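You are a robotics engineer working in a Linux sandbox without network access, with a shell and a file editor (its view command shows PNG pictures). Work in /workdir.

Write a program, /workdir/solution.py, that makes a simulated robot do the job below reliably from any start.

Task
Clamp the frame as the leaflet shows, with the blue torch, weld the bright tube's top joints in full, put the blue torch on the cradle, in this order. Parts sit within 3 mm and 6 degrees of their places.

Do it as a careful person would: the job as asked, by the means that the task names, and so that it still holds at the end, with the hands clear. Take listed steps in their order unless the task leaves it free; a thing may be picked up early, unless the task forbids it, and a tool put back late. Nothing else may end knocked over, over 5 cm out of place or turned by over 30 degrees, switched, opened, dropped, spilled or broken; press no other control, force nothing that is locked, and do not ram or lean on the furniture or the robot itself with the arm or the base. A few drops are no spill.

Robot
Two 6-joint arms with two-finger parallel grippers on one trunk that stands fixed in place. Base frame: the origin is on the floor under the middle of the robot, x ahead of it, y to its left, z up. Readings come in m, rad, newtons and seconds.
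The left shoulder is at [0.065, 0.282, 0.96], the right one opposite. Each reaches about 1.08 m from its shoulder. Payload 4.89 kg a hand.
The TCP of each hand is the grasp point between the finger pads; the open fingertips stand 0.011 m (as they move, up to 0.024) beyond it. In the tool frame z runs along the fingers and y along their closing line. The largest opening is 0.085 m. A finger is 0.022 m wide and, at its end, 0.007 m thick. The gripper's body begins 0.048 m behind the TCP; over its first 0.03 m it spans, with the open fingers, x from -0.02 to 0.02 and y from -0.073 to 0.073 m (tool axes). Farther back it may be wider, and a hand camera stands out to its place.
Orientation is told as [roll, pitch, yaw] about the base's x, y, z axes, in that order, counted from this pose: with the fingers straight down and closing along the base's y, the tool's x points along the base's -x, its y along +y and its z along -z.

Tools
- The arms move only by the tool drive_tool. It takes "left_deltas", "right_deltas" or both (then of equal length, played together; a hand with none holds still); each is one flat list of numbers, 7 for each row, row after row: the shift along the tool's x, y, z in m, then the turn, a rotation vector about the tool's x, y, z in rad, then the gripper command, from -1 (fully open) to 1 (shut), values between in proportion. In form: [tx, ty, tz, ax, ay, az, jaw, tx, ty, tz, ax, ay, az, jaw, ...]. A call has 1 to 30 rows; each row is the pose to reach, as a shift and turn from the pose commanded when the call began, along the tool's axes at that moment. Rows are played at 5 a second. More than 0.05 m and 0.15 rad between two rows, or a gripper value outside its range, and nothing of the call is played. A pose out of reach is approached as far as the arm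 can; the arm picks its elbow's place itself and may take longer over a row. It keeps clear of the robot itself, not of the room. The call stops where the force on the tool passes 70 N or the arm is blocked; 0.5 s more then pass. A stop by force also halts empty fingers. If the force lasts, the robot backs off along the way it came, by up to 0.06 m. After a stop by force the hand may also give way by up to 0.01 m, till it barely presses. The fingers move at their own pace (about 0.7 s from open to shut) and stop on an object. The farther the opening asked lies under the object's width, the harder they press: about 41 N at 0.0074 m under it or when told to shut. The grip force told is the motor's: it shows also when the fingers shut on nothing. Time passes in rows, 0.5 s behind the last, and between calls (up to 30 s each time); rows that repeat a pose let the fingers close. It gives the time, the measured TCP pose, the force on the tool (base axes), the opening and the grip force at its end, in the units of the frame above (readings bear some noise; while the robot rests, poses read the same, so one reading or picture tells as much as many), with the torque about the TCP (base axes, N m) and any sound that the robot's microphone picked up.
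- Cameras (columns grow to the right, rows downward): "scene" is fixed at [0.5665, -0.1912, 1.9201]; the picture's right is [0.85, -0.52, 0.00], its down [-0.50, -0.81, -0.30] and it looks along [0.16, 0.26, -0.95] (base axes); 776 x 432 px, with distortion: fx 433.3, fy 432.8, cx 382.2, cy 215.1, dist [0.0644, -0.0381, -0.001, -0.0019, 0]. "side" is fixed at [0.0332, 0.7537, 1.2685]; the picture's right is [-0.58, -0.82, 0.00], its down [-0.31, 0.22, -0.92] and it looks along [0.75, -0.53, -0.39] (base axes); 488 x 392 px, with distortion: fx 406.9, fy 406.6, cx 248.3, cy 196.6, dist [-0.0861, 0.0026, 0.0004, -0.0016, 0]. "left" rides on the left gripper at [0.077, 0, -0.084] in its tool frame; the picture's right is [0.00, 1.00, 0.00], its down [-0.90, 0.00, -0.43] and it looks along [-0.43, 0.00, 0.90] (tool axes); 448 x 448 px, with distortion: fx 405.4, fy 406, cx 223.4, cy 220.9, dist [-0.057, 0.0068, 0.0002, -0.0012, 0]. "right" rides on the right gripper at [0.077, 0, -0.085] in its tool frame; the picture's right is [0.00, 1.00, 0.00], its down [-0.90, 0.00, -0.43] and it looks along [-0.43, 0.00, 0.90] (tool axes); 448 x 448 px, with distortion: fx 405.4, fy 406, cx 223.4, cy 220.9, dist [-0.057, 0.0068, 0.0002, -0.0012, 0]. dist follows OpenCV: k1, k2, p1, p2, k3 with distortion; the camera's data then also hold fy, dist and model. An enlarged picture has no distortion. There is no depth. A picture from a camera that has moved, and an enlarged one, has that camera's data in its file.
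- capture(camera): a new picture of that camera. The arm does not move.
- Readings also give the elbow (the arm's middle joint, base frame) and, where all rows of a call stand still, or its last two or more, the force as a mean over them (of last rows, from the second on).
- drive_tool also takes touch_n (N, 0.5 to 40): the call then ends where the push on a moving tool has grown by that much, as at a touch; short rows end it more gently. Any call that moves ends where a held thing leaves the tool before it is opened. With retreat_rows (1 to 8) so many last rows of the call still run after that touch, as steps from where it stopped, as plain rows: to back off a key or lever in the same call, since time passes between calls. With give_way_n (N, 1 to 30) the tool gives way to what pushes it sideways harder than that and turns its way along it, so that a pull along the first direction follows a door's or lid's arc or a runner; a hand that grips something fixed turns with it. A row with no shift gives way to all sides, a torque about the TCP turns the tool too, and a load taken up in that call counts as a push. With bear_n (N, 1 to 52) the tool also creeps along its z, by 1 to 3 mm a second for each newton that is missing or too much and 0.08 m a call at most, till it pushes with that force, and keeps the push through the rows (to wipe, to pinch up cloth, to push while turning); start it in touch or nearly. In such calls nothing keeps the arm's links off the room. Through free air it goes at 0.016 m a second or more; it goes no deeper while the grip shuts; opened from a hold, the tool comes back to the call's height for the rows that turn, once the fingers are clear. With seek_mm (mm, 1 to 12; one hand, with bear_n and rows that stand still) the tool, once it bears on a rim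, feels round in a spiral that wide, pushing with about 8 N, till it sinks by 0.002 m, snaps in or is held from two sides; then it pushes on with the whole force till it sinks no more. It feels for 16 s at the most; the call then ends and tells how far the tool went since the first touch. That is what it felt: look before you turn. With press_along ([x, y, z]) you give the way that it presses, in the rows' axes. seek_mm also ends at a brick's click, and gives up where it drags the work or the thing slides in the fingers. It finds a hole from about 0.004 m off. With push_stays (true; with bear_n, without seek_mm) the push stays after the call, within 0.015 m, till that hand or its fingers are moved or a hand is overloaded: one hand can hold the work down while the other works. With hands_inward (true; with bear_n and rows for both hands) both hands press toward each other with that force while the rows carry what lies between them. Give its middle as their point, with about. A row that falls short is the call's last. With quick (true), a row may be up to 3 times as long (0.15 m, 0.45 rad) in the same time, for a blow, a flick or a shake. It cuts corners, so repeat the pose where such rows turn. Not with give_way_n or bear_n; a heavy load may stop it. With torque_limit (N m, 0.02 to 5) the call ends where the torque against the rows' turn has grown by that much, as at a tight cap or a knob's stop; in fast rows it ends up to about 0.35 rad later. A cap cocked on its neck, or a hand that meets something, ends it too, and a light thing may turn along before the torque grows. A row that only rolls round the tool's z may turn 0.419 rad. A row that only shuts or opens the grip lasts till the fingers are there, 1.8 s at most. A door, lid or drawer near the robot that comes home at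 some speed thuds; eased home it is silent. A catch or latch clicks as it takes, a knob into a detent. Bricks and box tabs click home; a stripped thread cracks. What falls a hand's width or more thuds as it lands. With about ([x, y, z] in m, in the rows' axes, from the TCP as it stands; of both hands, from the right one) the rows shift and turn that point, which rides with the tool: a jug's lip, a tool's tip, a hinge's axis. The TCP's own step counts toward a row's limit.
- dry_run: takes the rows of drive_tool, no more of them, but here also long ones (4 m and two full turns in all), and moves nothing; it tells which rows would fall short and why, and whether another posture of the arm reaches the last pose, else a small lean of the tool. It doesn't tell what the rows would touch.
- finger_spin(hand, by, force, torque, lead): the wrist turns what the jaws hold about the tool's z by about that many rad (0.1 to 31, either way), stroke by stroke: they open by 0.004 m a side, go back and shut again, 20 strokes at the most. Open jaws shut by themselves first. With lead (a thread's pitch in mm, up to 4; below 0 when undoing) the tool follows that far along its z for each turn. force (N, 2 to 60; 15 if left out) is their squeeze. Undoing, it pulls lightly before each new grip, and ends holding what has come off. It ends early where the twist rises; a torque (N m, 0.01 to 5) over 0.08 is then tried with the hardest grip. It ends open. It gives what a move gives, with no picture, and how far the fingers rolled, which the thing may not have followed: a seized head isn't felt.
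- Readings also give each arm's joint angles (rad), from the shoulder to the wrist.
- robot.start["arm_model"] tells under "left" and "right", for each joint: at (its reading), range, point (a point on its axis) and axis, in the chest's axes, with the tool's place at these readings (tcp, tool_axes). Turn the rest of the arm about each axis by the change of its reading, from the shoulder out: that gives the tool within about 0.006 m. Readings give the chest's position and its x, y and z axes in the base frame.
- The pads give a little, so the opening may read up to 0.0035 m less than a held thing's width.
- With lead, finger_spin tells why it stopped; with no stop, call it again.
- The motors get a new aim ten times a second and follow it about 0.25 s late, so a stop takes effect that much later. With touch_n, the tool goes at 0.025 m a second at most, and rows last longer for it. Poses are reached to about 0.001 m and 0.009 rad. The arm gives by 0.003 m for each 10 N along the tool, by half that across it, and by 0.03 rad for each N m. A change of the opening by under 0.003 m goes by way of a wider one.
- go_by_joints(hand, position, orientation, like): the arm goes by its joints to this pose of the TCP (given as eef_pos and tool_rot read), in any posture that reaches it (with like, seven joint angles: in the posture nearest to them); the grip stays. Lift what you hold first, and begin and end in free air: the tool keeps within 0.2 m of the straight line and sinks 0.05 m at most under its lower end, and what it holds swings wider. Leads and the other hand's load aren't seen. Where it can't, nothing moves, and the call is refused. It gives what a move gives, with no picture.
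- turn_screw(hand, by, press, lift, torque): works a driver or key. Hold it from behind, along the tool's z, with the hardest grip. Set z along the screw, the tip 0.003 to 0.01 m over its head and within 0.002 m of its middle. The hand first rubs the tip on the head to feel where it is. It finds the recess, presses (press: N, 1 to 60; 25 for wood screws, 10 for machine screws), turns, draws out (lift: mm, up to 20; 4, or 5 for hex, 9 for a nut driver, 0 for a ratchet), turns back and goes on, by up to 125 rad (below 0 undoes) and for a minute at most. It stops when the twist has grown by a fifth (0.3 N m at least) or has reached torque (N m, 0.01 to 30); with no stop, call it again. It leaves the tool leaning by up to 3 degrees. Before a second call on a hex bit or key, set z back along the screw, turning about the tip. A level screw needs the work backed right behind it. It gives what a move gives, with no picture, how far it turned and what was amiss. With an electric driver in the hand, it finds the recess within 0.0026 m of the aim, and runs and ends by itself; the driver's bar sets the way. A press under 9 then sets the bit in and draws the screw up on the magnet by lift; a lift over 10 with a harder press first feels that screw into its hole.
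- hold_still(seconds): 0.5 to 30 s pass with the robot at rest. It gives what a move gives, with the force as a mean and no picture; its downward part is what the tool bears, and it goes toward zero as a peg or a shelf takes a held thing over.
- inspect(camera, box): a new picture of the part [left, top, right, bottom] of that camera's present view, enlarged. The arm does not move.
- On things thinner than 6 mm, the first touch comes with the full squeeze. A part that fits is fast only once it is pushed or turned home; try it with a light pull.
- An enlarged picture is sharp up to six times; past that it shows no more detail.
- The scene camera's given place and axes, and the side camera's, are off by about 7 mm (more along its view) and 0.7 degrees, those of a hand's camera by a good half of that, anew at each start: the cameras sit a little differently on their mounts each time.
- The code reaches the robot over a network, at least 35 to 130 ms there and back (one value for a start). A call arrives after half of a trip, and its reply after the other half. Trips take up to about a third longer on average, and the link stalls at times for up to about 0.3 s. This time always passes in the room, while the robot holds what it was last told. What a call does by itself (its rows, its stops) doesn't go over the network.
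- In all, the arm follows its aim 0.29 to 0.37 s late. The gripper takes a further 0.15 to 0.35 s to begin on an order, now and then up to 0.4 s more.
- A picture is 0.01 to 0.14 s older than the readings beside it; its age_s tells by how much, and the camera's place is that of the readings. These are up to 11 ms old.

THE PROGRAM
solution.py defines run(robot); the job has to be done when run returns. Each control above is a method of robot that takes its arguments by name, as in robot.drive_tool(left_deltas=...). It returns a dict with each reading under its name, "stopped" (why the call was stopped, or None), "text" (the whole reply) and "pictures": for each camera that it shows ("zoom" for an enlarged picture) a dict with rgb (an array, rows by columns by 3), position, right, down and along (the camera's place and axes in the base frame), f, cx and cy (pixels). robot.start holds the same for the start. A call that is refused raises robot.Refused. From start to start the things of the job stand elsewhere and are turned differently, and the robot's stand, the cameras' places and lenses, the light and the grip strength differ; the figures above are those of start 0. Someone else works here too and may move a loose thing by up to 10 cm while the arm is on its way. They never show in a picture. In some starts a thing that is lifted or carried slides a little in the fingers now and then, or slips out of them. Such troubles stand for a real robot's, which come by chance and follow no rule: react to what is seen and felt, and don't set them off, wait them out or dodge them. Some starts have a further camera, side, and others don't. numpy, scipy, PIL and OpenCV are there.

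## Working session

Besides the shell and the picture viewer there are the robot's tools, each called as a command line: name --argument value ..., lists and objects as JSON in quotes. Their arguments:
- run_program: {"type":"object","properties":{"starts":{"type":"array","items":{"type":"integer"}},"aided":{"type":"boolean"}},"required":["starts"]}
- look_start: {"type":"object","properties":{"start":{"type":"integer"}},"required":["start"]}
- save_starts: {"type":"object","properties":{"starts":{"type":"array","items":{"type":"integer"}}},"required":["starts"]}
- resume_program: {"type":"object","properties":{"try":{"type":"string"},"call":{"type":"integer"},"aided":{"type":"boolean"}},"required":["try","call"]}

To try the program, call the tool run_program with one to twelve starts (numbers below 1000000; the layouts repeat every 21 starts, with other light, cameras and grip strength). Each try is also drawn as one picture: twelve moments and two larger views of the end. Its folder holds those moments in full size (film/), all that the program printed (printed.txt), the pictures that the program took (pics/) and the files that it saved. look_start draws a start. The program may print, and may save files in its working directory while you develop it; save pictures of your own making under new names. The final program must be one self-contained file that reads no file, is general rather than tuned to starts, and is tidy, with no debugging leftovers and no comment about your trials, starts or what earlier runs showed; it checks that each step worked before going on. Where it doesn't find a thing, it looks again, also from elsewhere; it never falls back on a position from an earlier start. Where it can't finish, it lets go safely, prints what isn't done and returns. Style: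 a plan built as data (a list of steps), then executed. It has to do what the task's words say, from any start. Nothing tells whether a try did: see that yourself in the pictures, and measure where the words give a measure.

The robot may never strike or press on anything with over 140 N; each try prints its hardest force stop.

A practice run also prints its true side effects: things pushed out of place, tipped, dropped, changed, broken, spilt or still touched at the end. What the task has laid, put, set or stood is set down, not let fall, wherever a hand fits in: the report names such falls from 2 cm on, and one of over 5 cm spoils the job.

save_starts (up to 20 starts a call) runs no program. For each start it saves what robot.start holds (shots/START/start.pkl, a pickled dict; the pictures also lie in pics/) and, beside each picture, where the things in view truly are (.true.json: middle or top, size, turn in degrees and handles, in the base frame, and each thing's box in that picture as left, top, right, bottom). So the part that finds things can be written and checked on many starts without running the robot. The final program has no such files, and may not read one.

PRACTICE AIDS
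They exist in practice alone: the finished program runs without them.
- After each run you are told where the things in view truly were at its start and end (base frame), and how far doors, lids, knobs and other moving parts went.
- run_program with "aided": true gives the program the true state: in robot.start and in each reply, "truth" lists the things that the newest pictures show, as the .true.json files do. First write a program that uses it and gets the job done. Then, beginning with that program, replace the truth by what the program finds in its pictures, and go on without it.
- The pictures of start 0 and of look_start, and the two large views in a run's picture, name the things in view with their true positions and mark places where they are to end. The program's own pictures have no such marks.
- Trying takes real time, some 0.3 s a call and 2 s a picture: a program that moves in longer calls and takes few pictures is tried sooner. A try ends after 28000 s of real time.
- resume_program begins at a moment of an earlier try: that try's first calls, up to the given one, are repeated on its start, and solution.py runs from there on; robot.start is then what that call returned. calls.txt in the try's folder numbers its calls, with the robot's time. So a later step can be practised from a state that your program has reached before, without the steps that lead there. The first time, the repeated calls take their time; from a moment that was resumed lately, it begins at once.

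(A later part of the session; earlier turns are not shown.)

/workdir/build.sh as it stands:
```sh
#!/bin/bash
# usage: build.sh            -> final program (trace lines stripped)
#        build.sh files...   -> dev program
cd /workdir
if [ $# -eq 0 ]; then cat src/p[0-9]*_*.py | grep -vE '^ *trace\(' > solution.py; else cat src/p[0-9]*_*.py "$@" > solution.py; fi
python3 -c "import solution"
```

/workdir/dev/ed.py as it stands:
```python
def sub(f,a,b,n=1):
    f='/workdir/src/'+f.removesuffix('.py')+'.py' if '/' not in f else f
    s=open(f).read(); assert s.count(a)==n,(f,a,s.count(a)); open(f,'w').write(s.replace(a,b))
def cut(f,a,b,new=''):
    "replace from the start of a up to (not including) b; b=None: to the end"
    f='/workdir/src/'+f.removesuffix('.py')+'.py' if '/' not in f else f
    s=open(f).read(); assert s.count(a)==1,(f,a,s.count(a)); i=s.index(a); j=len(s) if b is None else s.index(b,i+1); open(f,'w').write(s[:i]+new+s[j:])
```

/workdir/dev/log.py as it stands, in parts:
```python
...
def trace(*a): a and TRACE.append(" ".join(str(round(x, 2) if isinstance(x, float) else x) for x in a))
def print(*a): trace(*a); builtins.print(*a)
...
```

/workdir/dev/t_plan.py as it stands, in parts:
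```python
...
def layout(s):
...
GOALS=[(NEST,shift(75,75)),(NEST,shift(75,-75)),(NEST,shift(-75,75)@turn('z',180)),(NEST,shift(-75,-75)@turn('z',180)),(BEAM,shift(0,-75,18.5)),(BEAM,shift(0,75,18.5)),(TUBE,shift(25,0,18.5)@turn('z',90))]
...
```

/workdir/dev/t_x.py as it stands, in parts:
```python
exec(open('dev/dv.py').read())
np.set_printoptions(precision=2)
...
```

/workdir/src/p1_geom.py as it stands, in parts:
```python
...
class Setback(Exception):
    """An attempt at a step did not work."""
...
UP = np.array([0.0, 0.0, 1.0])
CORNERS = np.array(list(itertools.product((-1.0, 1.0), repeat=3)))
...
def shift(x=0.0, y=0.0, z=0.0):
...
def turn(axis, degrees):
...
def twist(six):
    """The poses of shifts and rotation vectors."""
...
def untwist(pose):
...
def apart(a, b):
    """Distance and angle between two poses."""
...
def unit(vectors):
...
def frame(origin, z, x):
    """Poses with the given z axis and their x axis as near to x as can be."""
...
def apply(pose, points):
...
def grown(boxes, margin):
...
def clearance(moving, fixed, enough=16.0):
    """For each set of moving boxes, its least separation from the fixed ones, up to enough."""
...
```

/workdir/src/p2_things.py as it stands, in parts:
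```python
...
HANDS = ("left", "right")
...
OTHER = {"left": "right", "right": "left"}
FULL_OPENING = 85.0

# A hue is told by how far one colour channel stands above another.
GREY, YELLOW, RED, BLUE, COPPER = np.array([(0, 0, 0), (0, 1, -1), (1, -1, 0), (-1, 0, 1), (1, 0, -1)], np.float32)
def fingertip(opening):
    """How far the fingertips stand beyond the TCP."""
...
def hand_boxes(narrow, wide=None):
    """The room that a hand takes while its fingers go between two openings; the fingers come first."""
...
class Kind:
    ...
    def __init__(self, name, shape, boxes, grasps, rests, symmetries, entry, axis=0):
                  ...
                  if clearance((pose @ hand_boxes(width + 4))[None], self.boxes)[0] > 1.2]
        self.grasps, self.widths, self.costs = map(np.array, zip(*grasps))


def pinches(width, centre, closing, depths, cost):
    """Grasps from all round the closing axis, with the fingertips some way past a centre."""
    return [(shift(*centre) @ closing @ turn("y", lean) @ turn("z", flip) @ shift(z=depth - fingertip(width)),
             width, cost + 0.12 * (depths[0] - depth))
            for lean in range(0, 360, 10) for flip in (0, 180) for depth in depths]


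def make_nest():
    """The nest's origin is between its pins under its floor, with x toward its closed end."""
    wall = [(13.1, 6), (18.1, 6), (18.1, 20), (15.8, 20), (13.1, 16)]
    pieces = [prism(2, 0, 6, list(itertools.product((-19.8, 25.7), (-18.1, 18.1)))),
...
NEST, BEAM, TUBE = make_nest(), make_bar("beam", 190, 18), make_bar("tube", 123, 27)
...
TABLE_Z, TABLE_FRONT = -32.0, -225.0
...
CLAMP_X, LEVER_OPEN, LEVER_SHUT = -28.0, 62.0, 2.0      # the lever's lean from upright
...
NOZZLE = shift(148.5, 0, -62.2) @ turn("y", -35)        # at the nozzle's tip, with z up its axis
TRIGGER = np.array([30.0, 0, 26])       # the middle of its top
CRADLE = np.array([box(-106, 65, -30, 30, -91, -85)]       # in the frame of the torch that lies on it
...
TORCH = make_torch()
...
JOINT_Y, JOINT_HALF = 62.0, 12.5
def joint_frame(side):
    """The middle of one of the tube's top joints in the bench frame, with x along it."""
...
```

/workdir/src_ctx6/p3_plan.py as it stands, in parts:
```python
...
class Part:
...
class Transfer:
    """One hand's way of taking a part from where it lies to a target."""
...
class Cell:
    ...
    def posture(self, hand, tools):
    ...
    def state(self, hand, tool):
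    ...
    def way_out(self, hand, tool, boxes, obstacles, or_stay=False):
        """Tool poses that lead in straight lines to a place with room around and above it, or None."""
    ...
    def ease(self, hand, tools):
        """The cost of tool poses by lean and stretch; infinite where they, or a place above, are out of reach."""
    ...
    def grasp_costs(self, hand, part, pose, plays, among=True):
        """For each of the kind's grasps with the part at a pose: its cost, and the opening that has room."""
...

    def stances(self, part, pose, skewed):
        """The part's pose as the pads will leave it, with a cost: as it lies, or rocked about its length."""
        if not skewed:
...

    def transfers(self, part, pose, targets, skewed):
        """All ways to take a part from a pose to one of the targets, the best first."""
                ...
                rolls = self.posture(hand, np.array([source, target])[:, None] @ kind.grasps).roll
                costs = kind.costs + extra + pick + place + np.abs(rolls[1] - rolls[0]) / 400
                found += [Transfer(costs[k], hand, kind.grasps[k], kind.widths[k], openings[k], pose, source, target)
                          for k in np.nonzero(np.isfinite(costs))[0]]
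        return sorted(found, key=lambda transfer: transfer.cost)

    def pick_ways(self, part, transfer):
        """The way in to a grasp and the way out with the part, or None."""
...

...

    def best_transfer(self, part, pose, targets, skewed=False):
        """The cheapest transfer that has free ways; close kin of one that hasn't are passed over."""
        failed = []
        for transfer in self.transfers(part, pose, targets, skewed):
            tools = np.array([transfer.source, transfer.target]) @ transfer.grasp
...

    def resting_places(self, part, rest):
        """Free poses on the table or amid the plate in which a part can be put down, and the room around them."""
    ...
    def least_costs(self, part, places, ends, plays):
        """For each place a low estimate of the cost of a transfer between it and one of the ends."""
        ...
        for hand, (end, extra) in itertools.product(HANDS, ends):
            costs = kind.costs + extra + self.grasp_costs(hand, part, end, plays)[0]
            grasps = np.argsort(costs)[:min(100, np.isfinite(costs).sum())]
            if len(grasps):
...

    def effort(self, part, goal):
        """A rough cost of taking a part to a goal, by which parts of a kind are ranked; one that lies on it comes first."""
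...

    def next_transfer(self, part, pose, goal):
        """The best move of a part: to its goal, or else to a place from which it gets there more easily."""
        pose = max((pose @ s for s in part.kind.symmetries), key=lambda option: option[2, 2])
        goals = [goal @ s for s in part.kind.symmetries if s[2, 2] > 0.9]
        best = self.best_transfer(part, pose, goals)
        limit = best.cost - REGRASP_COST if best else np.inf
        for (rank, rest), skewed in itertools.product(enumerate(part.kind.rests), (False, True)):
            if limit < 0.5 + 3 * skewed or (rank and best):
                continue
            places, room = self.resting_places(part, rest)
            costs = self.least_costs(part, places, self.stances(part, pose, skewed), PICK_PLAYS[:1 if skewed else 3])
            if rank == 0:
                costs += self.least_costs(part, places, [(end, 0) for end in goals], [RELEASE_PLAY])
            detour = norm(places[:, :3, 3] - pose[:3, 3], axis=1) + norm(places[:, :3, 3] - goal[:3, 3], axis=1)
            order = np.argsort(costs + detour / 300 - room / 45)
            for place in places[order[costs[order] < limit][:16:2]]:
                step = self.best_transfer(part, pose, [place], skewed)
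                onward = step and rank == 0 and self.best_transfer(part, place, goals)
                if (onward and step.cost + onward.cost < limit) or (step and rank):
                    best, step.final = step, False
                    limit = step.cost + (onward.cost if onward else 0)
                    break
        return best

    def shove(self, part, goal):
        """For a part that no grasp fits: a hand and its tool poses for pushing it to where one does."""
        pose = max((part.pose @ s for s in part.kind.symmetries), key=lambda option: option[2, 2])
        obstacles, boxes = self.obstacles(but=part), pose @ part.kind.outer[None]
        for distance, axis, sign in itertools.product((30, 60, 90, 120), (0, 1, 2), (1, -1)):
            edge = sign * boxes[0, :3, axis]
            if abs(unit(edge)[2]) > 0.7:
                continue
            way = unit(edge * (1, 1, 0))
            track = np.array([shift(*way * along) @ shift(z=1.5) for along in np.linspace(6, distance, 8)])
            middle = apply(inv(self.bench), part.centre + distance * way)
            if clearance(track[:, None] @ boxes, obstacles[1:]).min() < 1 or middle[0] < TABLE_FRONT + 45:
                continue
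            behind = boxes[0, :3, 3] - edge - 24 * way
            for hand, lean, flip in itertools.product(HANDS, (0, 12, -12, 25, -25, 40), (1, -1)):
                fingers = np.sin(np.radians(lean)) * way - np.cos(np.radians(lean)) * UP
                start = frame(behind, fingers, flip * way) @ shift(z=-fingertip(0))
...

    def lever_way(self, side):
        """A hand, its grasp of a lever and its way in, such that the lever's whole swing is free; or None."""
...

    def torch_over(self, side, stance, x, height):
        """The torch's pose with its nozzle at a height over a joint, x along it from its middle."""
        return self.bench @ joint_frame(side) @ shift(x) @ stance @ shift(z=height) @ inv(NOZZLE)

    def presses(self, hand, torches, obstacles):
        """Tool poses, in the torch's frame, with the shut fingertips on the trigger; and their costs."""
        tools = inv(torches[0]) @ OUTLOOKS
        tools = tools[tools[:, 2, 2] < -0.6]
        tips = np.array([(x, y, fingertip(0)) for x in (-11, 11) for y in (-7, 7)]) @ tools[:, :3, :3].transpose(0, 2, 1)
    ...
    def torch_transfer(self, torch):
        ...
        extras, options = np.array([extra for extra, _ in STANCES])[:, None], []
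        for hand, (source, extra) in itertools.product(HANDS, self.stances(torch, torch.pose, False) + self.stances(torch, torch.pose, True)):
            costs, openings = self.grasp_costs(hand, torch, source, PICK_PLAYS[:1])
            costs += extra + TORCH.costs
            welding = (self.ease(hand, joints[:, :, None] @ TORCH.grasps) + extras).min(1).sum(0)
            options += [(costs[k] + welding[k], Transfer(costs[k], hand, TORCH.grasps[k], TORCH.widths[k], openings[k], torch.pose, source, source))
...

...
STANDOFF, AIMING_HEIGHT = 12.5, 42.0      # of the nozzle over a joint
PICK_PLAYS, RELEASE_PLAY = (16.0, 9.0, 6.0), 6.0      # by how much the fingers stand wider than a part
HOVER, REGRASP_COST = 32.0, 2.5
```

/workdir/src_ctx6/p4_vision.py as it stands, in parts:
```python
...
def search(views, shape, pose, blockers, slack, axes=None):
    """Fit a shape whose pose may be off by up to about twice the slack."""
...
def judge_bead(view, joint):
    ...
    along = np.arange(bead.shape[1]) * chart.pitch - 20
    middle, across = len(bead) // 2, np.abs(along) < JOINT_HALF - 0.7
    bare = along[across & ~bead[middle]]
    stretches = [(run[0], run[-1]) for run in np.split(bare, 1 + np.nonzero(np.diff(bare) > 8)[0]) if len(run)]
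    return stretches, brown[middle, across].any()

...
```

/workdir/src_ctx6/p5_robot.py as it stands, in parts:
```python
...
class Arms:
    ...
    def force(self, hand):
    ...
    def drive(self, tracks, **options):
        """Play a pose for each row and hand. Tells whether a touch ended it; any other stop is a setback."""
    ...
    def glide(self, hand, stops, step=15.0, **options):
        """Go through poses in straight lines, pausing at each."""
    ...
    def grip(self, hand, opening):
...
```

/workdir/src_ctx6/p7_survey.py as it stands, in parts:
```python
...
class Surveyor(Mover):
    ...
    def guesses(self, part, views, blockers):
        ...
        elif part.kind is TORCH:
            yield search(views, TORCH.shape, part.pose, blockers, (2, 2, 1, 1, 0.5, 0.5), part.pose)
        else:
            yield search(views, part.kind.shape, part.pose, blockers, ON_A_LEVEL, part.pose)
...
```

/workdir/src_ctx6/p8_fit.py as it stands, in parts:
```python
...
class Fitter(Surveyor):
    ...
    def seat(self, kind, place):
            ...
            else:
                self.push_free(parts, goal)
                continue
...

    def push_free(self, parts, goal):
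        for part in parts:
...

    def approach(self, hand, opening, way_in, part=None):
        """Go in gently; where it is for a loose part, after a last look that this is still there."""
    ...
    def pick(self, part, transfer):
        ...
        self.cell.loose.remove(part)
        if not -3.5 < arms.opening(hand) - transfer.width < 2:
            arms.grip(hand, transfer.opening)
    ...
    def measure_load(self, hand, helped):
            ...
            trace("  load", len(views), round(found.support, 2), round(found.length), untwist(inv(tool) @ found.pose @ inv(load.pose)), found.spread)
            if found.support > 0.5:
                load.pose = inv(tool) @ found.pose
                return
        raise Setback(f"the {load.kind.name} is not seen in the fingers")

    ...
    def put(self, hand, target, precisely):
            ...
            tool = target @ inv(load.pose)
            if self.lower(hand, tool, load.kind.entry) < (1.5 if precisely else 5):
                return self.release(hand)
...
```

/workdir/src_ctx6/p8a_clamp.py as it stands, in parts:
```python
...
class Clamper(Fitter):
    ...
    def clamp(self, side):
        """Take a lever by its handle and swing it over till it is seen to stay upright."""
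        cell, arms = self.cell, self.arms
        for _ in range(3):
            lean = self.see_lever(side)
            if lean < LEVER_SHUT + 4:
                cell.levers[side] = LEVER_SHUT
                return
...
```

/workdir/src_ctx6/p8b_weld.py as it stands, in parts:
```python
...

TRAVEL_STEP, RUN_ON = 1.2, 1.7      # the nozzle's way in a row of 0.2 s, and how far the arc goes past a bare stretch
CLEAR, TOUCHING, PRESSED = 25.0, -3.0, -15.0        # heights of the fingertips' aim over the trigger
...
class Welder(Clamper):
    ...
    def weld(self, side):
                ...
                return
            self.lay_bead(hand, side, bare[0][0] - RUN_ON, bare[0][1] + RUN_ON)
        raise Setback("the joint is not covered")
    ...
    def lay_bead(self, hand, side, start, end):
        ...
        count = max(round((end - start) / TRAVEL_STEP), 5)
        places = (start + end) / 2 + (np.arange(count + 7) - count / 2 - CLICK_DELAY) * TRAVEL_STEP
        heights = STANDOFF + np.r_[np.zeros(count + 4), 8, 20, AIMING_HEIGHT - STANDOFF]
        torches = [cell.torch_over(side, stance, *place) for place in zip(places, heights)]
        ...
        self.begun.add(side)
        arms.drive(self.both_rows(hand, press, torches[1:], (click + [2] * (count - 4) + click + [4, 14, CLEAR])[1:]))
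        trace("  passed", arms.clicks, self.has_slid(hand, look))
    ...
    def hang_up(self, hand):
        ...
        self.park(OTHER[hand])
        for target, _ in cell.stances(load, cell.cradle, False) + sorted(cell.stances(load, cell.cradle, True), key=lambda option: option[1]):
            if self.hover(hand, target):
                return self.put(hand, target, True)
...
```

```bash
cd /workdir && python3 - <<'E'
exec(open('dev/ed.py').read())
# --- torch on cradle / in pads
sub('p7_survey','''            yield search(views, TORCH.shape, part.pose, blockers, (2, 2, 1, 1, 0.5, 0.5), part.pose)
''','''            yield search(views, TORCH.shape, part.pose, blockers, (2, 2, 1, 0.1, 0.1, 0.5), part.pose)
            yield search(views, TORCH.shape, part.pose, blockers, (2, 2, 3, 4, 3, 1), part.pose)
''')
sub('p8_fit','''            if found.support > 0.5:
                load.pose = inv(tool) @ found.pose
                return
''','''            if found.support > 0.42:
                load.pose = inv(tool) @ found.pose
                if load.kind is TORCH:      # flat pads hold it midway between them and square to their closing line
                    load.pose = frame(*(load.pose[:3, column] * (1, 0, 1) for column in (3, 2, 0)))
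                return
''')
sub('p8_fit','''< (1.5 if precisely else 5):''','''< (1.5 if precisely and load.kind is not TORCH else 5):''')
sub('p8_fit','-3.5 < arms.opening(hand) - transfer.width < 2:','-3.5 < arms.opening(hand) - transfer.width < 4:')
# --- lever
sub('p8a_clamp','''        cell, arms = self.cell, self.arms
        for _ in range(3):
            lean = self.see_lever(side)
            if lean < LEVER_SHUT + 4:
''','''        cell, arms, clicks = self.cell, self.arms, self.arms.clicks
        for _ in range(3):
            lean = self.see_lever(side)
            if lean < LEVER_SHUT + (12 if arms.clicks > clicks else 4):
''')
sub('p8a_clamp','till it is seen to stay upright."""','till it is seen to stay upright; it clicks as it latches."""')
# --- weld path
sub('p3_plan','''        """The torch's pose with its nozzle at a height over a joint, x along it from its middle."""
        return self.bench @ joint_frame(side) @ shift(x) @ stance @ shift(z=height) @ inv(NOZZLE)
''','''        """The torch's pose with its nozzle at a height over a joint, x along it from its middle.

        Toward the ends the way bends onto the beam, so that the wire stays on metal past the tube's edges.
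        """
        aside = side * np.interp(abs(x), (8, 15), (0.4, 2.2))
        return self.bench @ joint_frame(side) @ shift(x, aside) @ stance @ shift(z=height) @ inv(WIRE)
''')
sub('p2_things','''TRIGGER = np''','''WIRE = NOZZLE @ shift(0.8)
TRIGGER = np''')
sub('p8b_weld','''TRAVEL_STEP, RUN_ON = 1.2, 1.7      # the nozzle's way in a row of 0.2 s, and how far the arc goes past a bare stretch''',
'''TRAVEL_STEP = 1.24      # the nozzle's way in a row of 0.2 s
RUN_IN, RUN_OUT = 2.2, 3.8      # how far the arc goes before and after a bare stretch''')
sub('p8b_weld','bare[0][0] - RUN_ON, bare[0][1] + RUN_ON','bare[0][0] - RUN_IN, bare[0][1] + RUN_OUT')
sub('p8b_weld','np.arange(count + 7)','np.arange(count + 6)')
sub('p8b_weld','np.zeros(count + 4), 8, 20, AIMING_HEIGHT - STANDOFF]','np.zeros(count + 4), 10, AIMING_HEIGHT - STANDOFF]')
sub('p8b_weld','click + [4, 14, CLEAR]','click + [6, CLEAR]')
sub('p4_vision','''    middle, across = len(bead) // 2, np.abs(along) < JOINT_HALF - 0.7
    bare = along[across & ~bead[middle]]
''','''    seam, across = np.abs(np.arange(len(bead)) * chart.pitch - 12) < 1.2, np.abs(along) < JOINT_HALF - 0.7
    bare = along[across & ~bead[seam].any(0)]
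''')
sub('p4_vision','brown[middle, across].any()','brown[seam][:, across].any()')
sub('p8b_weld','''        for target, _ in cell.stances(load, cell.cradle, False) + sorted(cell.stances(load, cell.cradle, True), key=lambda option: option[1]):
''','''        for target in (TORCH.rocked(cell.cradle, skew) for skew in SQUARE + SLIGHT):
''')
# --- skews
sub('p2_things','''        self.grasps, self.widths, self.costs = map(np.array, zip(*grasps))
''','''        self.grasps, self.widths, self.costs = map(np.array, zip(*grasps))

    def upright(self, pose):
        return max((pose @ symmetry for symmetry in self.symmetries), key=lambda option: option[2, 2])

    def rocked(self, pose, skew):
        """The pose in which pads leave a part when they close on it at a skew."""
        return shift(z=min(abs(skew) / 4, 2)) @ pose @ self.pivot @ turn("x", skew) @ inv(self.pivot)

    def skew_costs(self, skew):
        """The added cost of each grasp; at a steep skew only a thin wall comes square in the pads."""
        return np.where((self.widths < 10) | (skew not in STEEP), np.sqrt(abs(skew) / 2.5), np.inf)
''')
sub('p2_things','''FULL_OPENING = 85.0
''','''FULL_OPENING = 85.0
SQUARE, SLIGHT, STEEP = (0,), (4, -4, 8, -8), (14, -14, 22, -22, 30, -30)      # skews of the pads to a part's sides
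''')
cut('p3_plan','    def stances(self, part, pose, skewed):','    def pick_ways(','''    def transfers(self, part, pose, targets, skews):
        """All ways to take a part from a pose to one of the targets, the best first."""
        kind, found = part.kind, []
        for hand, target in itertools.product(HANDS, targets):
            place = kind.costs + self.grasp_costs(hand, part, target, [RELEASE_PLAY])[0]
            for skew in skews:
                source, costs = kind.rocked(pose, skew), place + kind.skew_costs(skew)
                pick, openings = self.grasp_costs(hand, part, source, PICK_PLAYS[:1 if skew else 3], np.isfinite(costs))
                rolls = self.posture(hand, np.array([source, target])[:, None] @ kind.grasps).roll
                costs += pick + np.abs(rolls[1] - rolls[0]) / 400
                found += [Transfer(costs[k], hand, kind.grasps[k], kind.widths[k], openings[k], pose, source, target)
                          for k in np.nonzero(np.isfinite(costs))[0]]
        return sorted(found, key=lambda transfer: transfer.cost)

''')
sub('p3_plan','def best_transfer(self, part, pose, targets, skewed=False):','def best_transfer(self, part, pose, targets, skews=SQUARE):')
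sub('p3_plan','in self.transfers(part, pose, targets, skewed):','in self.transfers(part, pose, targets, skews):')
sub('p3_plan','''            costs = kind.costs + extra + self.grasp_costs(hand, part, end, plays)[0]
''','''            costs = kind.costs + extra
            costs += self.grasp_costs(hand, part, end, plays, np.isfinite(costs))[0]
''')
cut('p3_plan','    def next_transfer(','    def lever_way(','''    def next_transfer(self, part, pose, goal):
        """The best move of a part: to its goal, or else to a place from which it gets there more easily."""
        kind, pose = part.kind, part.kind.upright(pose)
        goals = [goal @ s for s in kind.symmetries if s[2, 2] > 0.9]
        best = self.best_transfer(part, pose, goals) or self.best_transfer(part, pose, goals, SLIGHT)
        limit = best.cost - REGRASP_COST if best else np.inf
        for (rank, rest), skews in itertools.product(enumerate(kind.rests), (SQUARE, SLIGHT + STEEP)):
            if limit < (0.5 if skews is SQUARE else 3) or (rank and best):
                continue
            places, room = self.resting_places(part, rest)
            sources = [(kind.rocked(pose, skew), kind.skew_costs(skew)) for skew in skews]
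            costs = self.least_costs(part, places, sources, PICK_PLAYS[:3 if skews is SQUARE else 1])
            if rank == 0:
                costs += self.least_costs(part, places, [(end, 0) for end in goals], [RELEASE_PLAY])
            detour = norm(places[:, :3, 3] - pose[:3, 3], axis=1) + norm(places[:, :3, 3] - goal[:3, 3], axis=1)
            order = np.argsort(costs + detour / 300 - room / 45)
            for place in places[order[costs[order] < limit][:16:2]]:
                step = self.best_transfer(part, pose, [place], skews)
                onward = step and rank == 0 and self.best_transfer(part, place, goals)
                if (onward and step.cost + onward.cost < limit) or (step and rank):
                    best, step.final = step, False
                    limit = step.cost + (onward.cost if onward else 0)
                    break
        return best

    # Slides, for a part that no hand can lift where it lies. A track is a series of motions of the part.

    def tracks(self, part, pose):
        """Free tracks over the table; first the short ones that end with room around the part and in easy reach."""
        kind, others = part.kind, self.obstacles(but=part)[1:]
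        flattest = pose[:3, np.abs(pose[2, :3]).argmin()]
        headings = np.arctan2(flattest[1], flattest[0]) + np.radians(np.arange(0, 360, 30))
        moves = np.array([(distance * np.cos(heading), distance * np.sin(heading), 0, 0, 0, yaw)
                          for distance in (30, 60, 90, 120) for heading in headings for yaw in (0, 30, -30, 60, -60)])
        centre = shift(*part.centre)
        tracks = centre @ twist((moves[:, None] * np.linspace(0.1, 1, 10)[:, None]).reshape(-1, 6)).reshape(-1, 10, 4, 4) @ inv(centre)
        boxes, ends = shift(z=1.5) @ tracks @ pose @ grown(kind.outer, -0.5), tracks[:, -1] @ pose
        front = ((inv(self.bench) @ ends)[:, 0] @ kind.outer @ np.c_[CORNERS, np.ones(8)].T).min(1)
        reach = np.min([self.ease(hand, ends[:, None] @ kind.grasps[::3]).min(1) for hand in HANDS], axis=0)
        costs = reach + norm(moves[:, :2], axis=1) / 100 + np.abs(moves[:, 5]) / 60 - clearance(boxes[:, -1:], others, 30) / 10
        costs[(clearance(boxes, others) < 0) | (front < TABLE_FRONT + 15)] = np.inf
        return tracks[np.argsort(costs)[:np.isfinite(costs).sum()]]

    def loose_holds(self, part, pose):
        """Pinches at any skew, as (hand, opening, tool pose), the best first."""
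        kind, found = part.kind, []
        for hand, skew in itertools.product(HANDS, SQUARE + SLIGHT + STEEP):
            source = kind.rocked(pose, skew)
            costs, openings = self.grasp_costs(hand, part, source, PICK_PLAYS[:1 if skew else 3])
            costs += kind.costs / 3 + abs(skew) / 15
            found += [(costs[k], hand, openings[k], source @ kind.grasps[k]) for k in np.argsort(costs)[:min(4, np.isfinite(costs).sum())]]
        return [hold for _, *hold in sorted(found, key=lambda option: option[0])]

    def pushes(self, part, pose, track):
        """Shut fingertips behind a part, as (hand, opening, tool pose), where a track goes straight along one of its axes."""
        outer, way = pose @ part.kind.outer, unit(track[-1, :3, 3])
        if track[-1, 0, 0] < 0.999 or np.abs(way @ unit(outer[:3, :3].T * (1, 1, 0.3)).T).max() < 0.98:
            return []
        behind = part.centre - (np.abs(way @ outer[:3, :3]).sum() + 11 + PUSH_GAP) * way
        return [(hand, 0, frame(behind, np.sin(lean) * way - np.cos(lean) * UP, flip * way) @ shift(z=-fingertip(0)))
                for lean in np.radians([0, 12, -12, 25, -25, 40]) for hand in HANDS for flip in (1, -1)]

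    def slide(self, part, goal):
        """How to drag or push a part to where it can be lifted: hand, opening, way in, tool poses and the part's end pose."""
        pose, obstacles = part.kind.upright(part.pose), self.obstacles(but=part)
        around, holds, vain = np.concatenate([obstacles, pose @ part.kind.boxes]), self.loose_holds(part, pose), 0
        for track in self.tracks(part, pose):
            for hand, opening, tool in holds + self.pushes(part, pose, track):
                boxes = hand_boxes(opening)
                tools = track @ shift(*(0 if opening else PUSH_GAP) * unit(track[-1, :3, 3])) @ tool
                if min(self.room(hand, tools, boxes, obstacles).min(), self.room(hand, [tool], boxes, around)[0]) < 1:
                    continue
                way_in = self.way_out(hand, tool, boxes, around)
                if way_in and self.next_transfer(part, track[-1] @ pose, goal):
                    return hand, opening, way_in[::-1] + [tool], list(tools), track[-1] @ pose
                vain += 1
                if way_in:
                    break
            if vain > 20:
                break
        return None

''')
sub('p3_plan','HOVER, REGRASP_COST = 32.0, 2.5','HOVER, PUSH_GAP, REGRASP_COST = 32.0, 13.0, 2.5')
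sub('p3_plan','''        for hand, (source, extra) in itertools.product(HANDS, self.stances(torch, torch.pose, False) + self.stances(torch, torch.pose, True)):
            costs, openings = self.grasp_costs(hand, torch, source, PICK_PLAYS[:1])
            costs += extra + TORCH.costs
''','''        for hand, skew in itertools.product(HANDS, SQUARE + SLIGHT):
            source = TORCH.rocked(torch.pose, skew)
            costs, openings = self.grasp_costs(hand, torch, source, PICK_PLAYS[:1])
            costs += TORCH.costs + 2 * TORCH.skew_costs(skew)
''')
sub('p8_fit','self.push_free(parts, goal)','self.slide_free(parts, goal)')
cut('p8_fit','    def push_free(','    def approach(','''    def slide_free(self, parts, goal):
        """Drag or push one of the parts over the table to where a hand can lift it."""
        cell, arms = self.cell, self.arms
        for part in parts:
            slide = cell.slide(part, goal)
            if slide:
                hand, opening, way_in, tools, end = slide
                trace("  slide", hand, opening, untwist(inv(cell.bench) @ part.pose), untwist(inv(cell.bench) @ end), untwist(inv(part.pose) @ way_in[-1]))
                self.approach(hand, opening, way_in, part)
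                cell.loose.remove(part)
                arms.grip(hand, 0)
                blocked = arms.drive({hand: tools + tools[-1:]}, touch_n=20)
                trace("  slid over", blocked, arms.opening(hand), arms.force(hand))
                arms.grip(hand, opening)
                arms.glide(hand, [shift(*4 * unit((tools[0] - tools[-1])[:3, 3])) @ arms.aims[hand]])
                cell.loose.append(Part(part.kind, part.pose if blocked else end, 3.0))
                if blocked:
                    raise Setback(f"the {part.kind.name} does not slide")
                return
        raise Setback(f"no hand can take a {parts[0].kind.name}")

''')
E
./build.sh dev/log.py dev/main.py; cat dev/t_plan.py; cat dev/mkresume.py; grep -n "==" runs/022_start4/trace.txt | tail -4; tail -22 runs/022_start4/trace.txt | cut -c1-200
```

```text
import glob,json,time,sys
for f in sorted(glob.glob('src/p[1-3]_*.py')): exec(compile(open(f).read(),f,'exec'))
np.set_printoptions(precision=1,suppress=True,linewidth=200)
cy=[.1,.05,-.05,0,-.05,.05,.1,0,.05,.1]
def layout(s):
    seen={}
    for f in glob.glob(f'shots/{s}/pics/*.true.json'):
        for t in json.load(open(f))['things']:
            if t['name'] in('yellow nest','dark beam','bright tube'): seen[(t['name'],tuple(t['centre']))]=t
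    c=Cell({'left':np.array([60,420,960.]),'right':np.array([60,-420,960.])})
    c.bench=shift(895 if s==2 else 845,cy[s]*1000,772); c.cradle=c.torch=c.bench@CRADLE_PLACE
    c.leaflet=np.array([c.bench@box(240,500,0,480,-32,300)])
    for (n,p),t in sorted(seen.items()):
        T=shift(*np.array(p)*1000)
        if n=='yellow nest':
            T=T@(turn('y',-t['tilt']) if t['tilt']>20 else np.eye(4))@turn('z',t['yaw']-90)@shift(-2.95,0,-4.5); k=NEST
        else: T=T@shift(z=0.5)@turn('z',t['yaw']); k=BEAM if n=='dark beam' else TUBE
        c.loose.append(Part(k,T,1.0))
    return c
GOALS=[(NEST,shift(75,75)),(NEST,shift(75,-75)),(NEST,shift(-75,75)@turn('z',180)),(NEST,shift(-75,-75)@turn('z',180)),(BEAM,shift(0,-75,18.5)),(BEAM,shift(0,75,18.5)),(TUBE,shift(25,0,18.5)@turn('z',90))]
if __name__=='__main__':
  for s in map(int,sys.argv[1:]):
    c=layout(s); print('== start',s)
    for kind,g in GOALS:
        goal=c.bench@g
        part=min((p for p in c.loose if p.kind is kind),key=lambda p:norm(p.centre-goal[:3,3]))
        for k in range(4):
            t0=time.time(); t=c.next_transfer(part,part.pose,goal)
            if t is None: print(kind.name,'NONE',apply(inv(c.bench),part.centre),round(time.time()-t0,1)); sh=c.shove(part,goal); print('  shove',sh and (sh[0],c.state(sh[0],sh[1][-1]),sh[2][:3,3]-sh[1][-1][:3,3]),round(time.time()-t0,1)); break
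            A,B=t.source@t.grasp,t.target@t.grasp
            print(kind.name,apply(inv(c.bench),part.centre),'->',apply(inv(c.bench),t.target[:3,3]),t.hand,'final' if t.final else 'STAGE','skew %.0f'%apart(t.lying,t.source)[1],'cost %.1f w %.0f/%.0f'%(t.cost,t.width,t.opening),'tip',apply(t.grasp,[0,0,fingertip(t.width)]),'lean %.0f %.0f'%(np.degrees(np.arccos(-A[2,2]-1e-9*np.sign(-A[2,2]))),np.degrees(np.arccos(min(1,-B[2,2])))),'roll %.0f %.0f'%(c.posture(t.hand,A).roll,c.posture(t.hand,B).roll),'%.1fs'%(time.time()-t0))
            part.pose=t.target
            if t.final: break
        part.pose=goal; part.doubt=0; c.loose.remove(part); c.fitted.append(part)
"usage: mkresume.py run:step,run:step [last]  -> dev/resume.py"
import sys,pickle,base64
out=[]
for item in sys.argv[1].split(','):
    run,n=item.split(':'); n=int(n); S=pickle.load(open(f'runs/{run}/states.pkl','rb'))
    out.append((S[n]['readings']['t'],base64.b64encode(pickle.dumps((n,S[n]))).decode())); print(run,'call',S[n]['calls'],'t',out[-1][0],'steps',sorted(S))
open('dev/resume.py','w').write("\nRESUMES=%r\n"%out+(f"LAST_STEP={sys.argv[2]}\n" if len(sys.argv)>2 else ""))
35:== 2 seat the far right nest   call 56 view 26 t 139 real 244
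59:== 3 seat the near left nest   call 84 view 36 t 202 real 349
83:== 4 seat the near right nest   call 112 view 46 t 266 real 460
122:== 5 lay the right beam in its nests   call 161 view 63 t 371 real 638
  transfer left stage 6.2 25.0 41.0 [  26.71    0.     26.72 -179.32   -0.     15.69]
   off aim left [-1.98  1.27  0.4   0.03  0.12  0.12] [-0.25 -0.5   0.24 -0.1   0.03 -0.29] [ 1.1 -0.1  0.2] 611.9
   unmoved beam 0.87 453 [ 0.16  0.69 -0.11 -0.16 -0.02 -0.12]
  grip 27.8 [-0.4 -0.4  0.9] [-0.05, 0.07, 0.09] [ 0.09 -0.1  -1.07 -0.02  0.19 -0.21]
lay the right beam in its nests: the fingers did not close well on the beam
   off aim left [ 2.7  -4.2  -1.8   0.11 -0.   -0.06] [-1.92  0.16  0.42 -0.05  0.25 -0.19] [-0.2  0.6 -0.1] 626.9
   unmoved torch 0.89 540 [-0.18  0.01  0.26  0.19  0.43 -0.24]
   unmoved tube 0.84 385 [-0.03 -0.02 -0.04  1.4   0.21  0.05]
   unmoved beam 0.7 439 [-0.42  0.33 -0.04 -1.33  0.12 -0.  ]
   beam [172.55 168.79 -19.5 ] 0.78 0.86 519
   off aim left [ 1.79  4.53  2.63 -0.05 -0.16  0.11] [ 0.3  -3.42 -1.48  0.03  0.25 -0.27] [ 0.8 -0.7 -0.4] 639.0
   examine beam 0.8 897 [-0.19  0.03  0.1   0.    0.02 -0.05] [-13.79 191.11 -19.14]
   off aim left [-0.52 -1.63  2.58  0.11 -0.01 -0.22] [ 1.56 -1.24  0.69 -0.2  -0.01 -0.19] [-0.3  0.2 -0.6] 652.8
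   off aim left [-1.6   0.08 -3.    0.17  0.21  0.09] [ 1.19 -2.37  2.5  -0.12 -0.02 -0.35] [ 0.2 -0.8 -0.6] 656.0
   examine beam 0.83 992 [-0.26 -0.24  0.09 -0.   -0.02  0.05] [172.81 168.54 -19.41]
  transfer left stage 6.2 25.0 41.0 [  26.71    0.     26.72 -179.32   -0.     15.69]
   off aim left [-0.04  3.03  0.06 -0.05 -0.13  0.23] [-0.32 -2.4  -0.28 -0.01  0.17 -0.34] [ 0.1 -0.1 -0.4] 664.2
   unmoved beam 0.86 443 [-0.37  0.37 -0.06 -0.17 -0.07 -0.03]
   off aim left [ 1.    0.17  1.77 -0.16 -0.13  0.23] [-0.34 -0.27 -0.24 -0.04  0.08 -0.18] [ 0.  -0.3 -0.3] 667.3
  grip 28.3 [-0.7  0.5  0.2] [-0.04, 0.03, 0.14] [ 0.94  0.32  1.4  -0.19 -0.17  0.03]
lay the right beam in its nests: the fingers did not close well on the beam
NOT DONE
```

```bash
cd /workdir && cat > dev/t_plan2.py <<'E'
"ideal execution of the loading: t_plan2.py starts... ; start>=100: layout start%10 with two things moved"
exec(open('dev/dv.py').read())
src=open('dev/t_plan.py').read(); exec(src[src.index('cy=['):src.index("if __name__")])
LF={}
for f in sorted(glob.glob('runs/0[12]*/states.pkl')):
    try: S=pickle.load(open(f,'rb')); S=S[max(S)]
    except Exception: continue
    if len(S['leaflet'])==1: LF[int(f.split('start')[1].split('/')[0])]=inv(S['bench'])@S['leaflet']
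for s in map(int,sys.argv[1:]):
    c=layout(s%10); c.leaflet=c.bench@LF.get(s%10,LF[1]); c.loose.append(Part(TORCH,c.cradle,1.0)); print('== start',s); T0=time.time()
    rng=np.random.default_rng(s)
    for k in range(3*(s>=100)):
        p=c.loose[rng.integers(7)]
        for _ in range(100):
            a=rng.uniform(0,6.3); m=shift(*p.centre+rng.uniform(50,100)*np.array([np.cos(a),np.sin(a),0]))@turn('z',rng.uniform(-30,30))@shift(*-p.centre)@p.pose
            if p.centre[2]<775 and clearance((shift(z=2)@m@p.kind.boxes)[None],c.obstacles(p)[1:])[0]>3 and (inv(c.bench)@m)[0,3]>-190: p.pose=m; break
    for kind,g in GOALS:
        goal=c.bench@g
        for k in range(5):
            t0=time.time(); parts=sorted((p for p in c.loose if p.kind is kind),key=lambda p:c.effort(p,goal))
            for part in parts:
                t=c.next_transfer(part,part.pose,goal)
                if t: break
            if t is None:
                for part in parts:
                    sl=c.slide(part,goal)
                    if sl: break
                print(kind.name,'NONE',untwist(inv(c.bench)@part.pose),'slide',sl and (sl[0],sl[1],untwist(inv(c.bench)@sl[4]),c.state(sl[0],sl[2][-1])),round(time.time()-t0,1))
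                if not sl: break
                part.pose=sl[4]; continue
            sk=apart(t.lying,t.source)[1]
            if not t.final or sk>1 or t.cost>6 or time.time()-t0>8: print(kind.name,apply(inv(c.bench),part.centre),'->',apply(inv(c.bench),t.target[:3,3]),t.hand,'final' if t.final else 'STAGE','skew %.0f'%sk,'cost %.1f w %.0f/%.0f'%(t.cost,t.width,t.opening),'%.1fs'%(time.time()-t0))
            part.pose=t.target
            if t.final: break
        else: print('LOOP')
        part.pose=goal; part.doubt=0; c.loose.remove(part); c.fitted.append(part)
    print('   time',round(time.time()-T0))
E
(timeout 560 python3 -u dev/t_plan2.py 4 0 1 2 3 > /tmp/a.txt 2>&1 &  timeout 560 python3 -u dev/t_plan2.py 5 6 7 8 9 > /tmp/b.txt 2>&1; wait); cat /tmp/a.txt /tmp/b.txt
```

```text
== start 4
nest [177.  -35.  -10.5] -> [-75. -75.   0.] right final skew 8 cost 7.4 w 5/15 3.1s
beam NONE [193.  251.  -19.5   0.    0.   94. ] slide ('left', np.float64(41.0), array([166. , 264.2, -19.5,   0. ,   0. , 124. ]), array([1026.9,  217. ,  779.3,    0.4,   -0.1,   -0.9,  -95.8])) 27.1
beam NONE [ -14.   192.   -19.5   -0.    -0.  -180. ] slide None 20.6
   time 58
== start 0
   time 7
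== start 1
   time 9
== start 2
tube [ 51.  471.  -19.5] -> [-150.   320.   -19.5] left STAGE skew 0 cost 0.4 w 25/41 2.7s
   time 14
== start 3
beam [ 39.  282.  -19.5] -> [-14.    0.   12.5] left STAGE skew 0 cost 0.5 w 25/41 4.1s
   time 12
== start 5
   time 8
== start 6
nest [ -13.  -211.   -10.5] -> [-14.   0.  11.] right STAGE skew 0 cost 5.4 w 36/45 5.6s
   time 14
== start 7
   time 17
== start 8
   time 7
== start 9
nest [ -10.  -290.   -10.5] -> [ 75. -75.   0.] right final skew 4 cost 5.9 w 5/15 12.1s
   time 18
```

```bash
cd /workdir && cat > dev/t_x.py <<'E'
sys_argv=None
import sys; sys.argv=sys.argv[:1]
exec(open('dev/t_plan2.py').read())
c=layout(4); c.leaflet=c.bench@LF[4]; c.loose.append(Part(TORCH,c.cradle,1.0))
c.loose=[p for p in c.loose if p.kind is not NEST]; c.fitted=[Part(k,c.bench@g) for k,g in GOALS[:5]]
bs=[p for p in c.loose if p.kind is BEAM]; print([untwist(inv(c.bench)@p.pose) for p in c.loose])
part=min(bs,key=lambda p:p.centre[0]); c.loose.remove(max(bs,key=lambda p:p.centre[0])); goal=c.bench@GOALS[5][1]
pose=part.kind.upright(part.pose); t=time.time(); tr=c.tracks(part,pose); print(len(tr),time.time()-t); holds=c.loose_holds(part,pose); print(len(holds),time.time()-t)
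ob=c.obstacles(part); around=np.concatenate([ob,pose@part.kind.boxes])
for track in tr:
    ps=c.pushes(part,pose,track)
    if ps:
        rooms=[min(c.room(h,track@shift(*PUSH_GAP*unit(track[-1,:3,3]))@tool,hand_boxes(0),ob).min(),c.room(h,[tool],hand_boxes(0),around)[0]) for h,o,tool in ps]
        t=time.time(); n=c.next_transfer(part,track[-1]@pose,goal) if max(rooms)>1 else None
        print(untwist(inv(c.bench)@track[-1]@pose),np.round(rooms,0),n and n.cost,time.time()-t)
E
timeout 560 python3 -u dev/t_x.py
```

```text
[array([-155. ,  242. ,  -19.5,   -0. ,   -0. , -172. ]), array([ -14. ,  192. ,  -19.5,   -0. ,   -0. , -180. ]), array([193. , 251. , -19.5,   0. ,   0. ,  94. ]), array([  80., -370.,   59.,    0.,    0.,   90.])]
32 0.6369023323059082
0 4.225338935852051
[  16.   192.   -19.5   -0.    -0.  -180. ] [  6.   6.   6.   6.   4.   4.   4.   4. -14.  -4. -inf -inf   4.   4.   4.   4. -21. -23. -inf -inf   4.   4.   4.   4.] None 5.383607387542725
[ -44.   192.   -19.5   -0.    -0.  -180. ] [-inf -inf -inf -inf -inf -inf -inf -inf -14.  -4. -inf -inf -inf -inf -inf -inf -33. -24. -inf -inf -inf -inf -inf -inf] None 0.0006542205810546875
[  46.   192.   -19.5   -0.    -0.  -180. ] [ -1.  -1.  -1.  -1.   4.   4.   4.   4. -21. -21. -inf -inf   4.   4.   4.   4. -37. -37. -inf -inf  -2.  -2.  -2.  -2.] None 5.086112022399902
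[  76.   192.   -19.5   -0.    -0.  -180. ] [-28. -28. -inf -inf -17. -17. -17. -17. -33. -33. -inf -inf  -7.  -7.  -7.  -7. -inf -inf -inf -inf  -2.  -2.  -2.  -2.] None 0.0007569789886474609
[ -74.   192.   -19.5   -0.    -0.  -180. ] [-inf -inf -inf -inf -inf -inf -inf -inf -14.  -4. -inf -inf -inf -inf -inf -inf -32. -24. -inf -inf -inf -inf -inf -inf] None 0.0006964206695556641
[ 106.   192.   -19.5   -0.    -0.  -180. ] [-28. -28. -inf -inf -32. -32. -inf -inf -33. -33. -inf -inf -33. -33. -33. -33. -inf -inf -inf -inf -18. -18. -18. -18.] None 0.0005822181701660156
[ -14.   222.   -19.5   -0.    -0.  -180. ] [-35. -35. -inf -inf -34. -34. -inf -inf -36. -36. -inf -inf -36. -36. -36. -36. -39. -39. -inf -inf -36. -36. -36. -36.] None 0.0008571147918701172
[-104.   192.   -19.5   -0.    -0.  -180. ] [-inf -inf -inf -inf -inf -inf -inf -inf -23. -23. -inf -inf -inf -inf -inf -inf -36. -36. -inf -inf -inf -inf -inf -inf] None 0.0008256435394287109
```

```bash
cd /workdir && python3 - <<'E'
s=open('dev/t_x.py').read()
s=s[:s.index('pose=part.kind')]+'''
print(untwist(inv(c.bench)@c.leaflet[0]@np.diag([*1/norm(c.leaflet[0][:3,:3],axis=0),1])))
for x in (16,46,61,76):
  P=c.bench@shift(x,192,-19.5)
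  for h in HANDS:
    cs,op=c.grasp_costs(h,part,P,PICK_PLAYS); ks=np.argsort(cs+BEAM.costs)[:min(np.isfinite(cs).sum(),4)]
    print(x,h,np.isfinite(cs).sum())
    for k in ks:
        t=Transfer(0,h,BEAM.grasps[k],25,op[k],P,P,P); print('   ',cs[k].round(1),BEAM.costs[k].round(1),op[k],untwist(BEAM.grasps[k]),c.pick_ways(part,t) is not None)
  t=c.next_transfer(part,P,goal); print(x,t and t.cost)
'''
open('dev/t_x.py','w').write(s)
E
timeout 560 python3 -u dev/t_x.py
```

```text
[array([-155. ,  242. ,  -19.5,   -0. ,   -0. , -172. ]), array([ -14. ,  192. ,  -19.5,   -0. ,   -0. , -180. ]), array([193. , 251. , -19.5,   0. ,   0. ,  94. ]), array([  80., -370.,   59.,    0.,    0.,   90.])]
[433.5 192.   73.2   0.   27.   -0. ]
16 left 0
16 right 0
16 None
46 left 0
46 right 0
46 None
61 left 4
    0.5 7.5 41.0 [ 72.8   0.   19.9   0.  160.    0. ] True
    1.1 7.1 41.0 [ 73.8   0.   17.    0.  160.    0. ] True
    0.5 7.8 41.0 [ 71.7   0.   22.7   0.  160.    0. ] True
    0.5 8.2 41.0 [ 70.7   0.   25.5   0.  160.    0. ] True
61 right 0
61 8.389968470963055
76 left 12
    0.5 4.9 41.0 [ 56.8   0.   19.9   0.  160.    0. ] True
    1.1 4.6 41.0 [ 57.8   0.   17.    0.  160.    0. ] True
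    0.5 5.3 41.0 [ 55.7   0.   22.7   0.  160.    0. ] True
    0.4 5.6 41.0 [ 54.7   0.   25.5   0.  160.    0. ] True
76 right 0
76 5.8132847526177915
```

```bash
cd /workdir && python3 - <<'E'
exec(open('dev/ed.py').read())
sub('p3_plan','for distance in (30, 60, 90, 120) for heading','for distance in range(15, 121, 15) for heading')
cut('p3_plan','''        around, holds, vain = np''','    def lever_way(','''        around, holds, vain = np.concatenate([obstacles, pose @ part.kind.boxes]), self.loose_holds(part, pose), 0
        for track in self.tracks(part, pose):
            end = track[-1] @ pose
            for hand, opening, tool in holds + self.pushes(part, pose, track):
                boxes = hand_boxes(opening)
                tools = track @ shift(*(0 if opening else PUSH_GAP) * unit(track[-1, :3, 3])) @ tool
                if min(self.room(hand, tools, boxes, obstacles).min(), self.room(hand, [tool], boxes, around)[0]) < 1:
                    continue
                if not any(np.isfinite(self.grasp_costs(taker, part, end, PICK_PLAYS[:1])[0]).any() for taker in HANDS):
                    break
                way_in = self.way_out(hand, tool, boxes, around)
                if way_in and self.next_transfer(part, end, goal):
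                    return hand, opening, way_in[::-1] + [tool], list(tools), end
                vain += 1
                if way_in:
                    break
            if vain > 12:
                break
        return None

''')
E
(timeout 560 python3 -u dev/t_plan2.py 4 104 114 124 100 101 102 103 > /tmp/a.txt 2>&1 &  timeout 560 python3 -u dev/t_plan2.py 105 106 107 108 109 110 111 112 113 115 116 117 118 119 > /tmp/b.txt 2>&1; wait); cat /tmp/a.txt /tmp/b.txt | cut -c1-250
```

```text
== start 4
nest [177.  -35.  -10.5] -> [-75. -75.   0.] right final skew 8 cost 7.4 w 5/15 3.1s
beam NONE [ -14.   192.   -19.5   -0.    -0.  -180. ] slide ('left', 0, array([  61. ,  192. ,  -19.5,   -0. ,   -0. , -180. ]), array([701.4, 142. , 775.3,   0.4,   0. ,  -0.9, 166.8])) 25.1
beam [ 61.  192.  -19.5] -> [-14.    0.   12.5] left STAGE skew 0 cost 8.8 w 25/41 7.6s
beam NONE [193.  251.  -19.5   0.    0.   94. ] slide ('left', np.float64(41.0), array([148.1, 247.9, -19.5,   0. ,   0. , 124. ]), array([1026.9,  217. ,  779.3,    0.4,   -0.1,   -0.9,  -95.8])) 6.4
   time 50
== start 104
nest NONE [ 175.9   42.7  -20.5   -0.    -0.  -131.6] slide None 9.4
beam NONE [ -14.   192.   -19.5   -0.    -0.  -180. ] slide ('left', 0, array([  61. ,  192. ,  -19.5,   -0. ,   -0. , -180. ]), array([701.4, 142. , 775.3,   0.4,   0. ,  -0.9, 166.8])) 21.8
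beam [ 61.  192.  -19.5] -> [-14.    0.   12.5] left STAGE skew 0 cost 8.8 w 25/41 7.1s
beam NONE [193.  251.  -19.5   0.    0.   94. ] slide ('left', np.float64(41.0), array([148.1, 247.9, -19.5,   0. ,   0. , 124. ]), array([1026.9,  217. ,  779.3,    0.4,   -0.1,   -0.9,  -95.8])) 6.6
   time 52
== start 114
nest [177.  -35.  -10.5] -> [-75. -75.   0.] right final skew 8 cost 7.4 w 5/15 2.7s
beam [ 30.8 247.9 -19.5] -> [-14.    0.   12.5] left STAGE skew 0 cost 1.1 w 25/41 5.1s
beam NONE [193.  251.  -19.5   0.    0.   94. ] slide ('left', np.float64(41.0), array([148.1, 247.9, -19.5,   0. ,   0. , 124. ]), array([1026.9,  217. ,  779.3,    0.4,   -0.1,   -0.9,  -95.8])) 6.4
   time 21
== start 124
nest [148.5  15.5 -10.5] -> [-14.   0.  11.] right STAGE skew 4 cost 6.2 w 46/62 3.0s
beam NONE [ -14.   192.   -19.5   -0.    -0.  -180. ] slide ('left', 0, array([  61. ,  192. ,  -19.5,   -0. ,   -0. , -180. ]), array([701.4, 142. , 775.3,   0.4,   0. ,  -0.9, 166.8])) 22.5
beam [ 61.  192.  -19.5] -> [-14.    0.   12.5] left STAGE skew 0 cost 8.8 w 25/41 7.0s
beam NONE [193.  251.  -19.5   0.    0.   94. ] slide ('left', np.float64(41.0), array([148.1, 247.9, -19.5,   0. ,   0. , 124. ]), array([1026.9,  217. ,  779.3,    0.4,   -0.1,   -0.9,  -95.8])) 6.6
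   time 46
== start 100
   time 8
== start 101
   time 9
== start 102
beam [ 66.4 265.2 -19.5] -> [ 0.  75.  18.5] left final skew 8 cost 5.4 w 25/41 2.4s
tube [112.4 517.2 -19.5] -> [-150.   320.   -19.5] left STAGE skew 0 cost 1.0 w 25/41 2.3s
   time 15
== start 103
beam [ 61.6 341.2 -19.5] -> [-14.    0.   12.5] left STAGE skew 0 cost 0.6 w 25/41 3.4s
   time 11
== start 105
   time 8
== start 106
nest [ -13.  -211.   -10.5] -> [-150. -280.  -21.] right STAGE skew 0 cost 7.0 w 36/42 20.5s
   time 31
== start 107
   time 15
== start 108
   time 9
== start 109
nest [ -10.  -290.   -10.5] -> [ 75. -75.   0.] right final skew 4 cost 5.9 w 5/15 12.5s
   time 18
== start 110
   time 6
== start 111
   time 9
== start 112
tube [ 90.  448.6 -19.5] -> [-150.   320.   -19.5] left STAGE skew 0 cost 0.7 w 25/41 2.7s
   time 16
== start 113
beam [ 91.3 271.2 -19.5] -> [-14.    0.   12.5] left STAGE skew 0 cost 0.3 w 25/41 4.9s
   time 13
== start 115
   time 6
== start 116
nest [ -13.  -211.   -10.5] -> [-14.   0.  11.] right STAGE skew 0 cost 5.4 w 36/45 5.1s
nest NONE [-51.9 201.  -20.5   0.    0.  136. ] slide ('left', np.float64(52.2), array([-168.3,  230. ,  -20.5,    0. ,    0. ,  136. ]), array([770.9, 309.6, 786.3,   0.5,   0. ,  -0.9,  49.8])) 20.0
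   time 34
== start 117
   time 14
== start 118
nest [ -0.8 250.7 -10.5] -> [-14.   0.  11.] left STAGE skew 0 cost 2.0 w 36/52 3.1s
   time 10
== start 119
nest [ -47.5 -361.3  -10.5] -> [-150. -240.  -21.] right STAGE skew 0 cost 0.0 w 36/52 3.7s
beam [163.8 336.2 -19.5] -> [ 0.  75.  18.5] left final skew 8 cost 4.1 w 25/41 1.8s
   time 11
```

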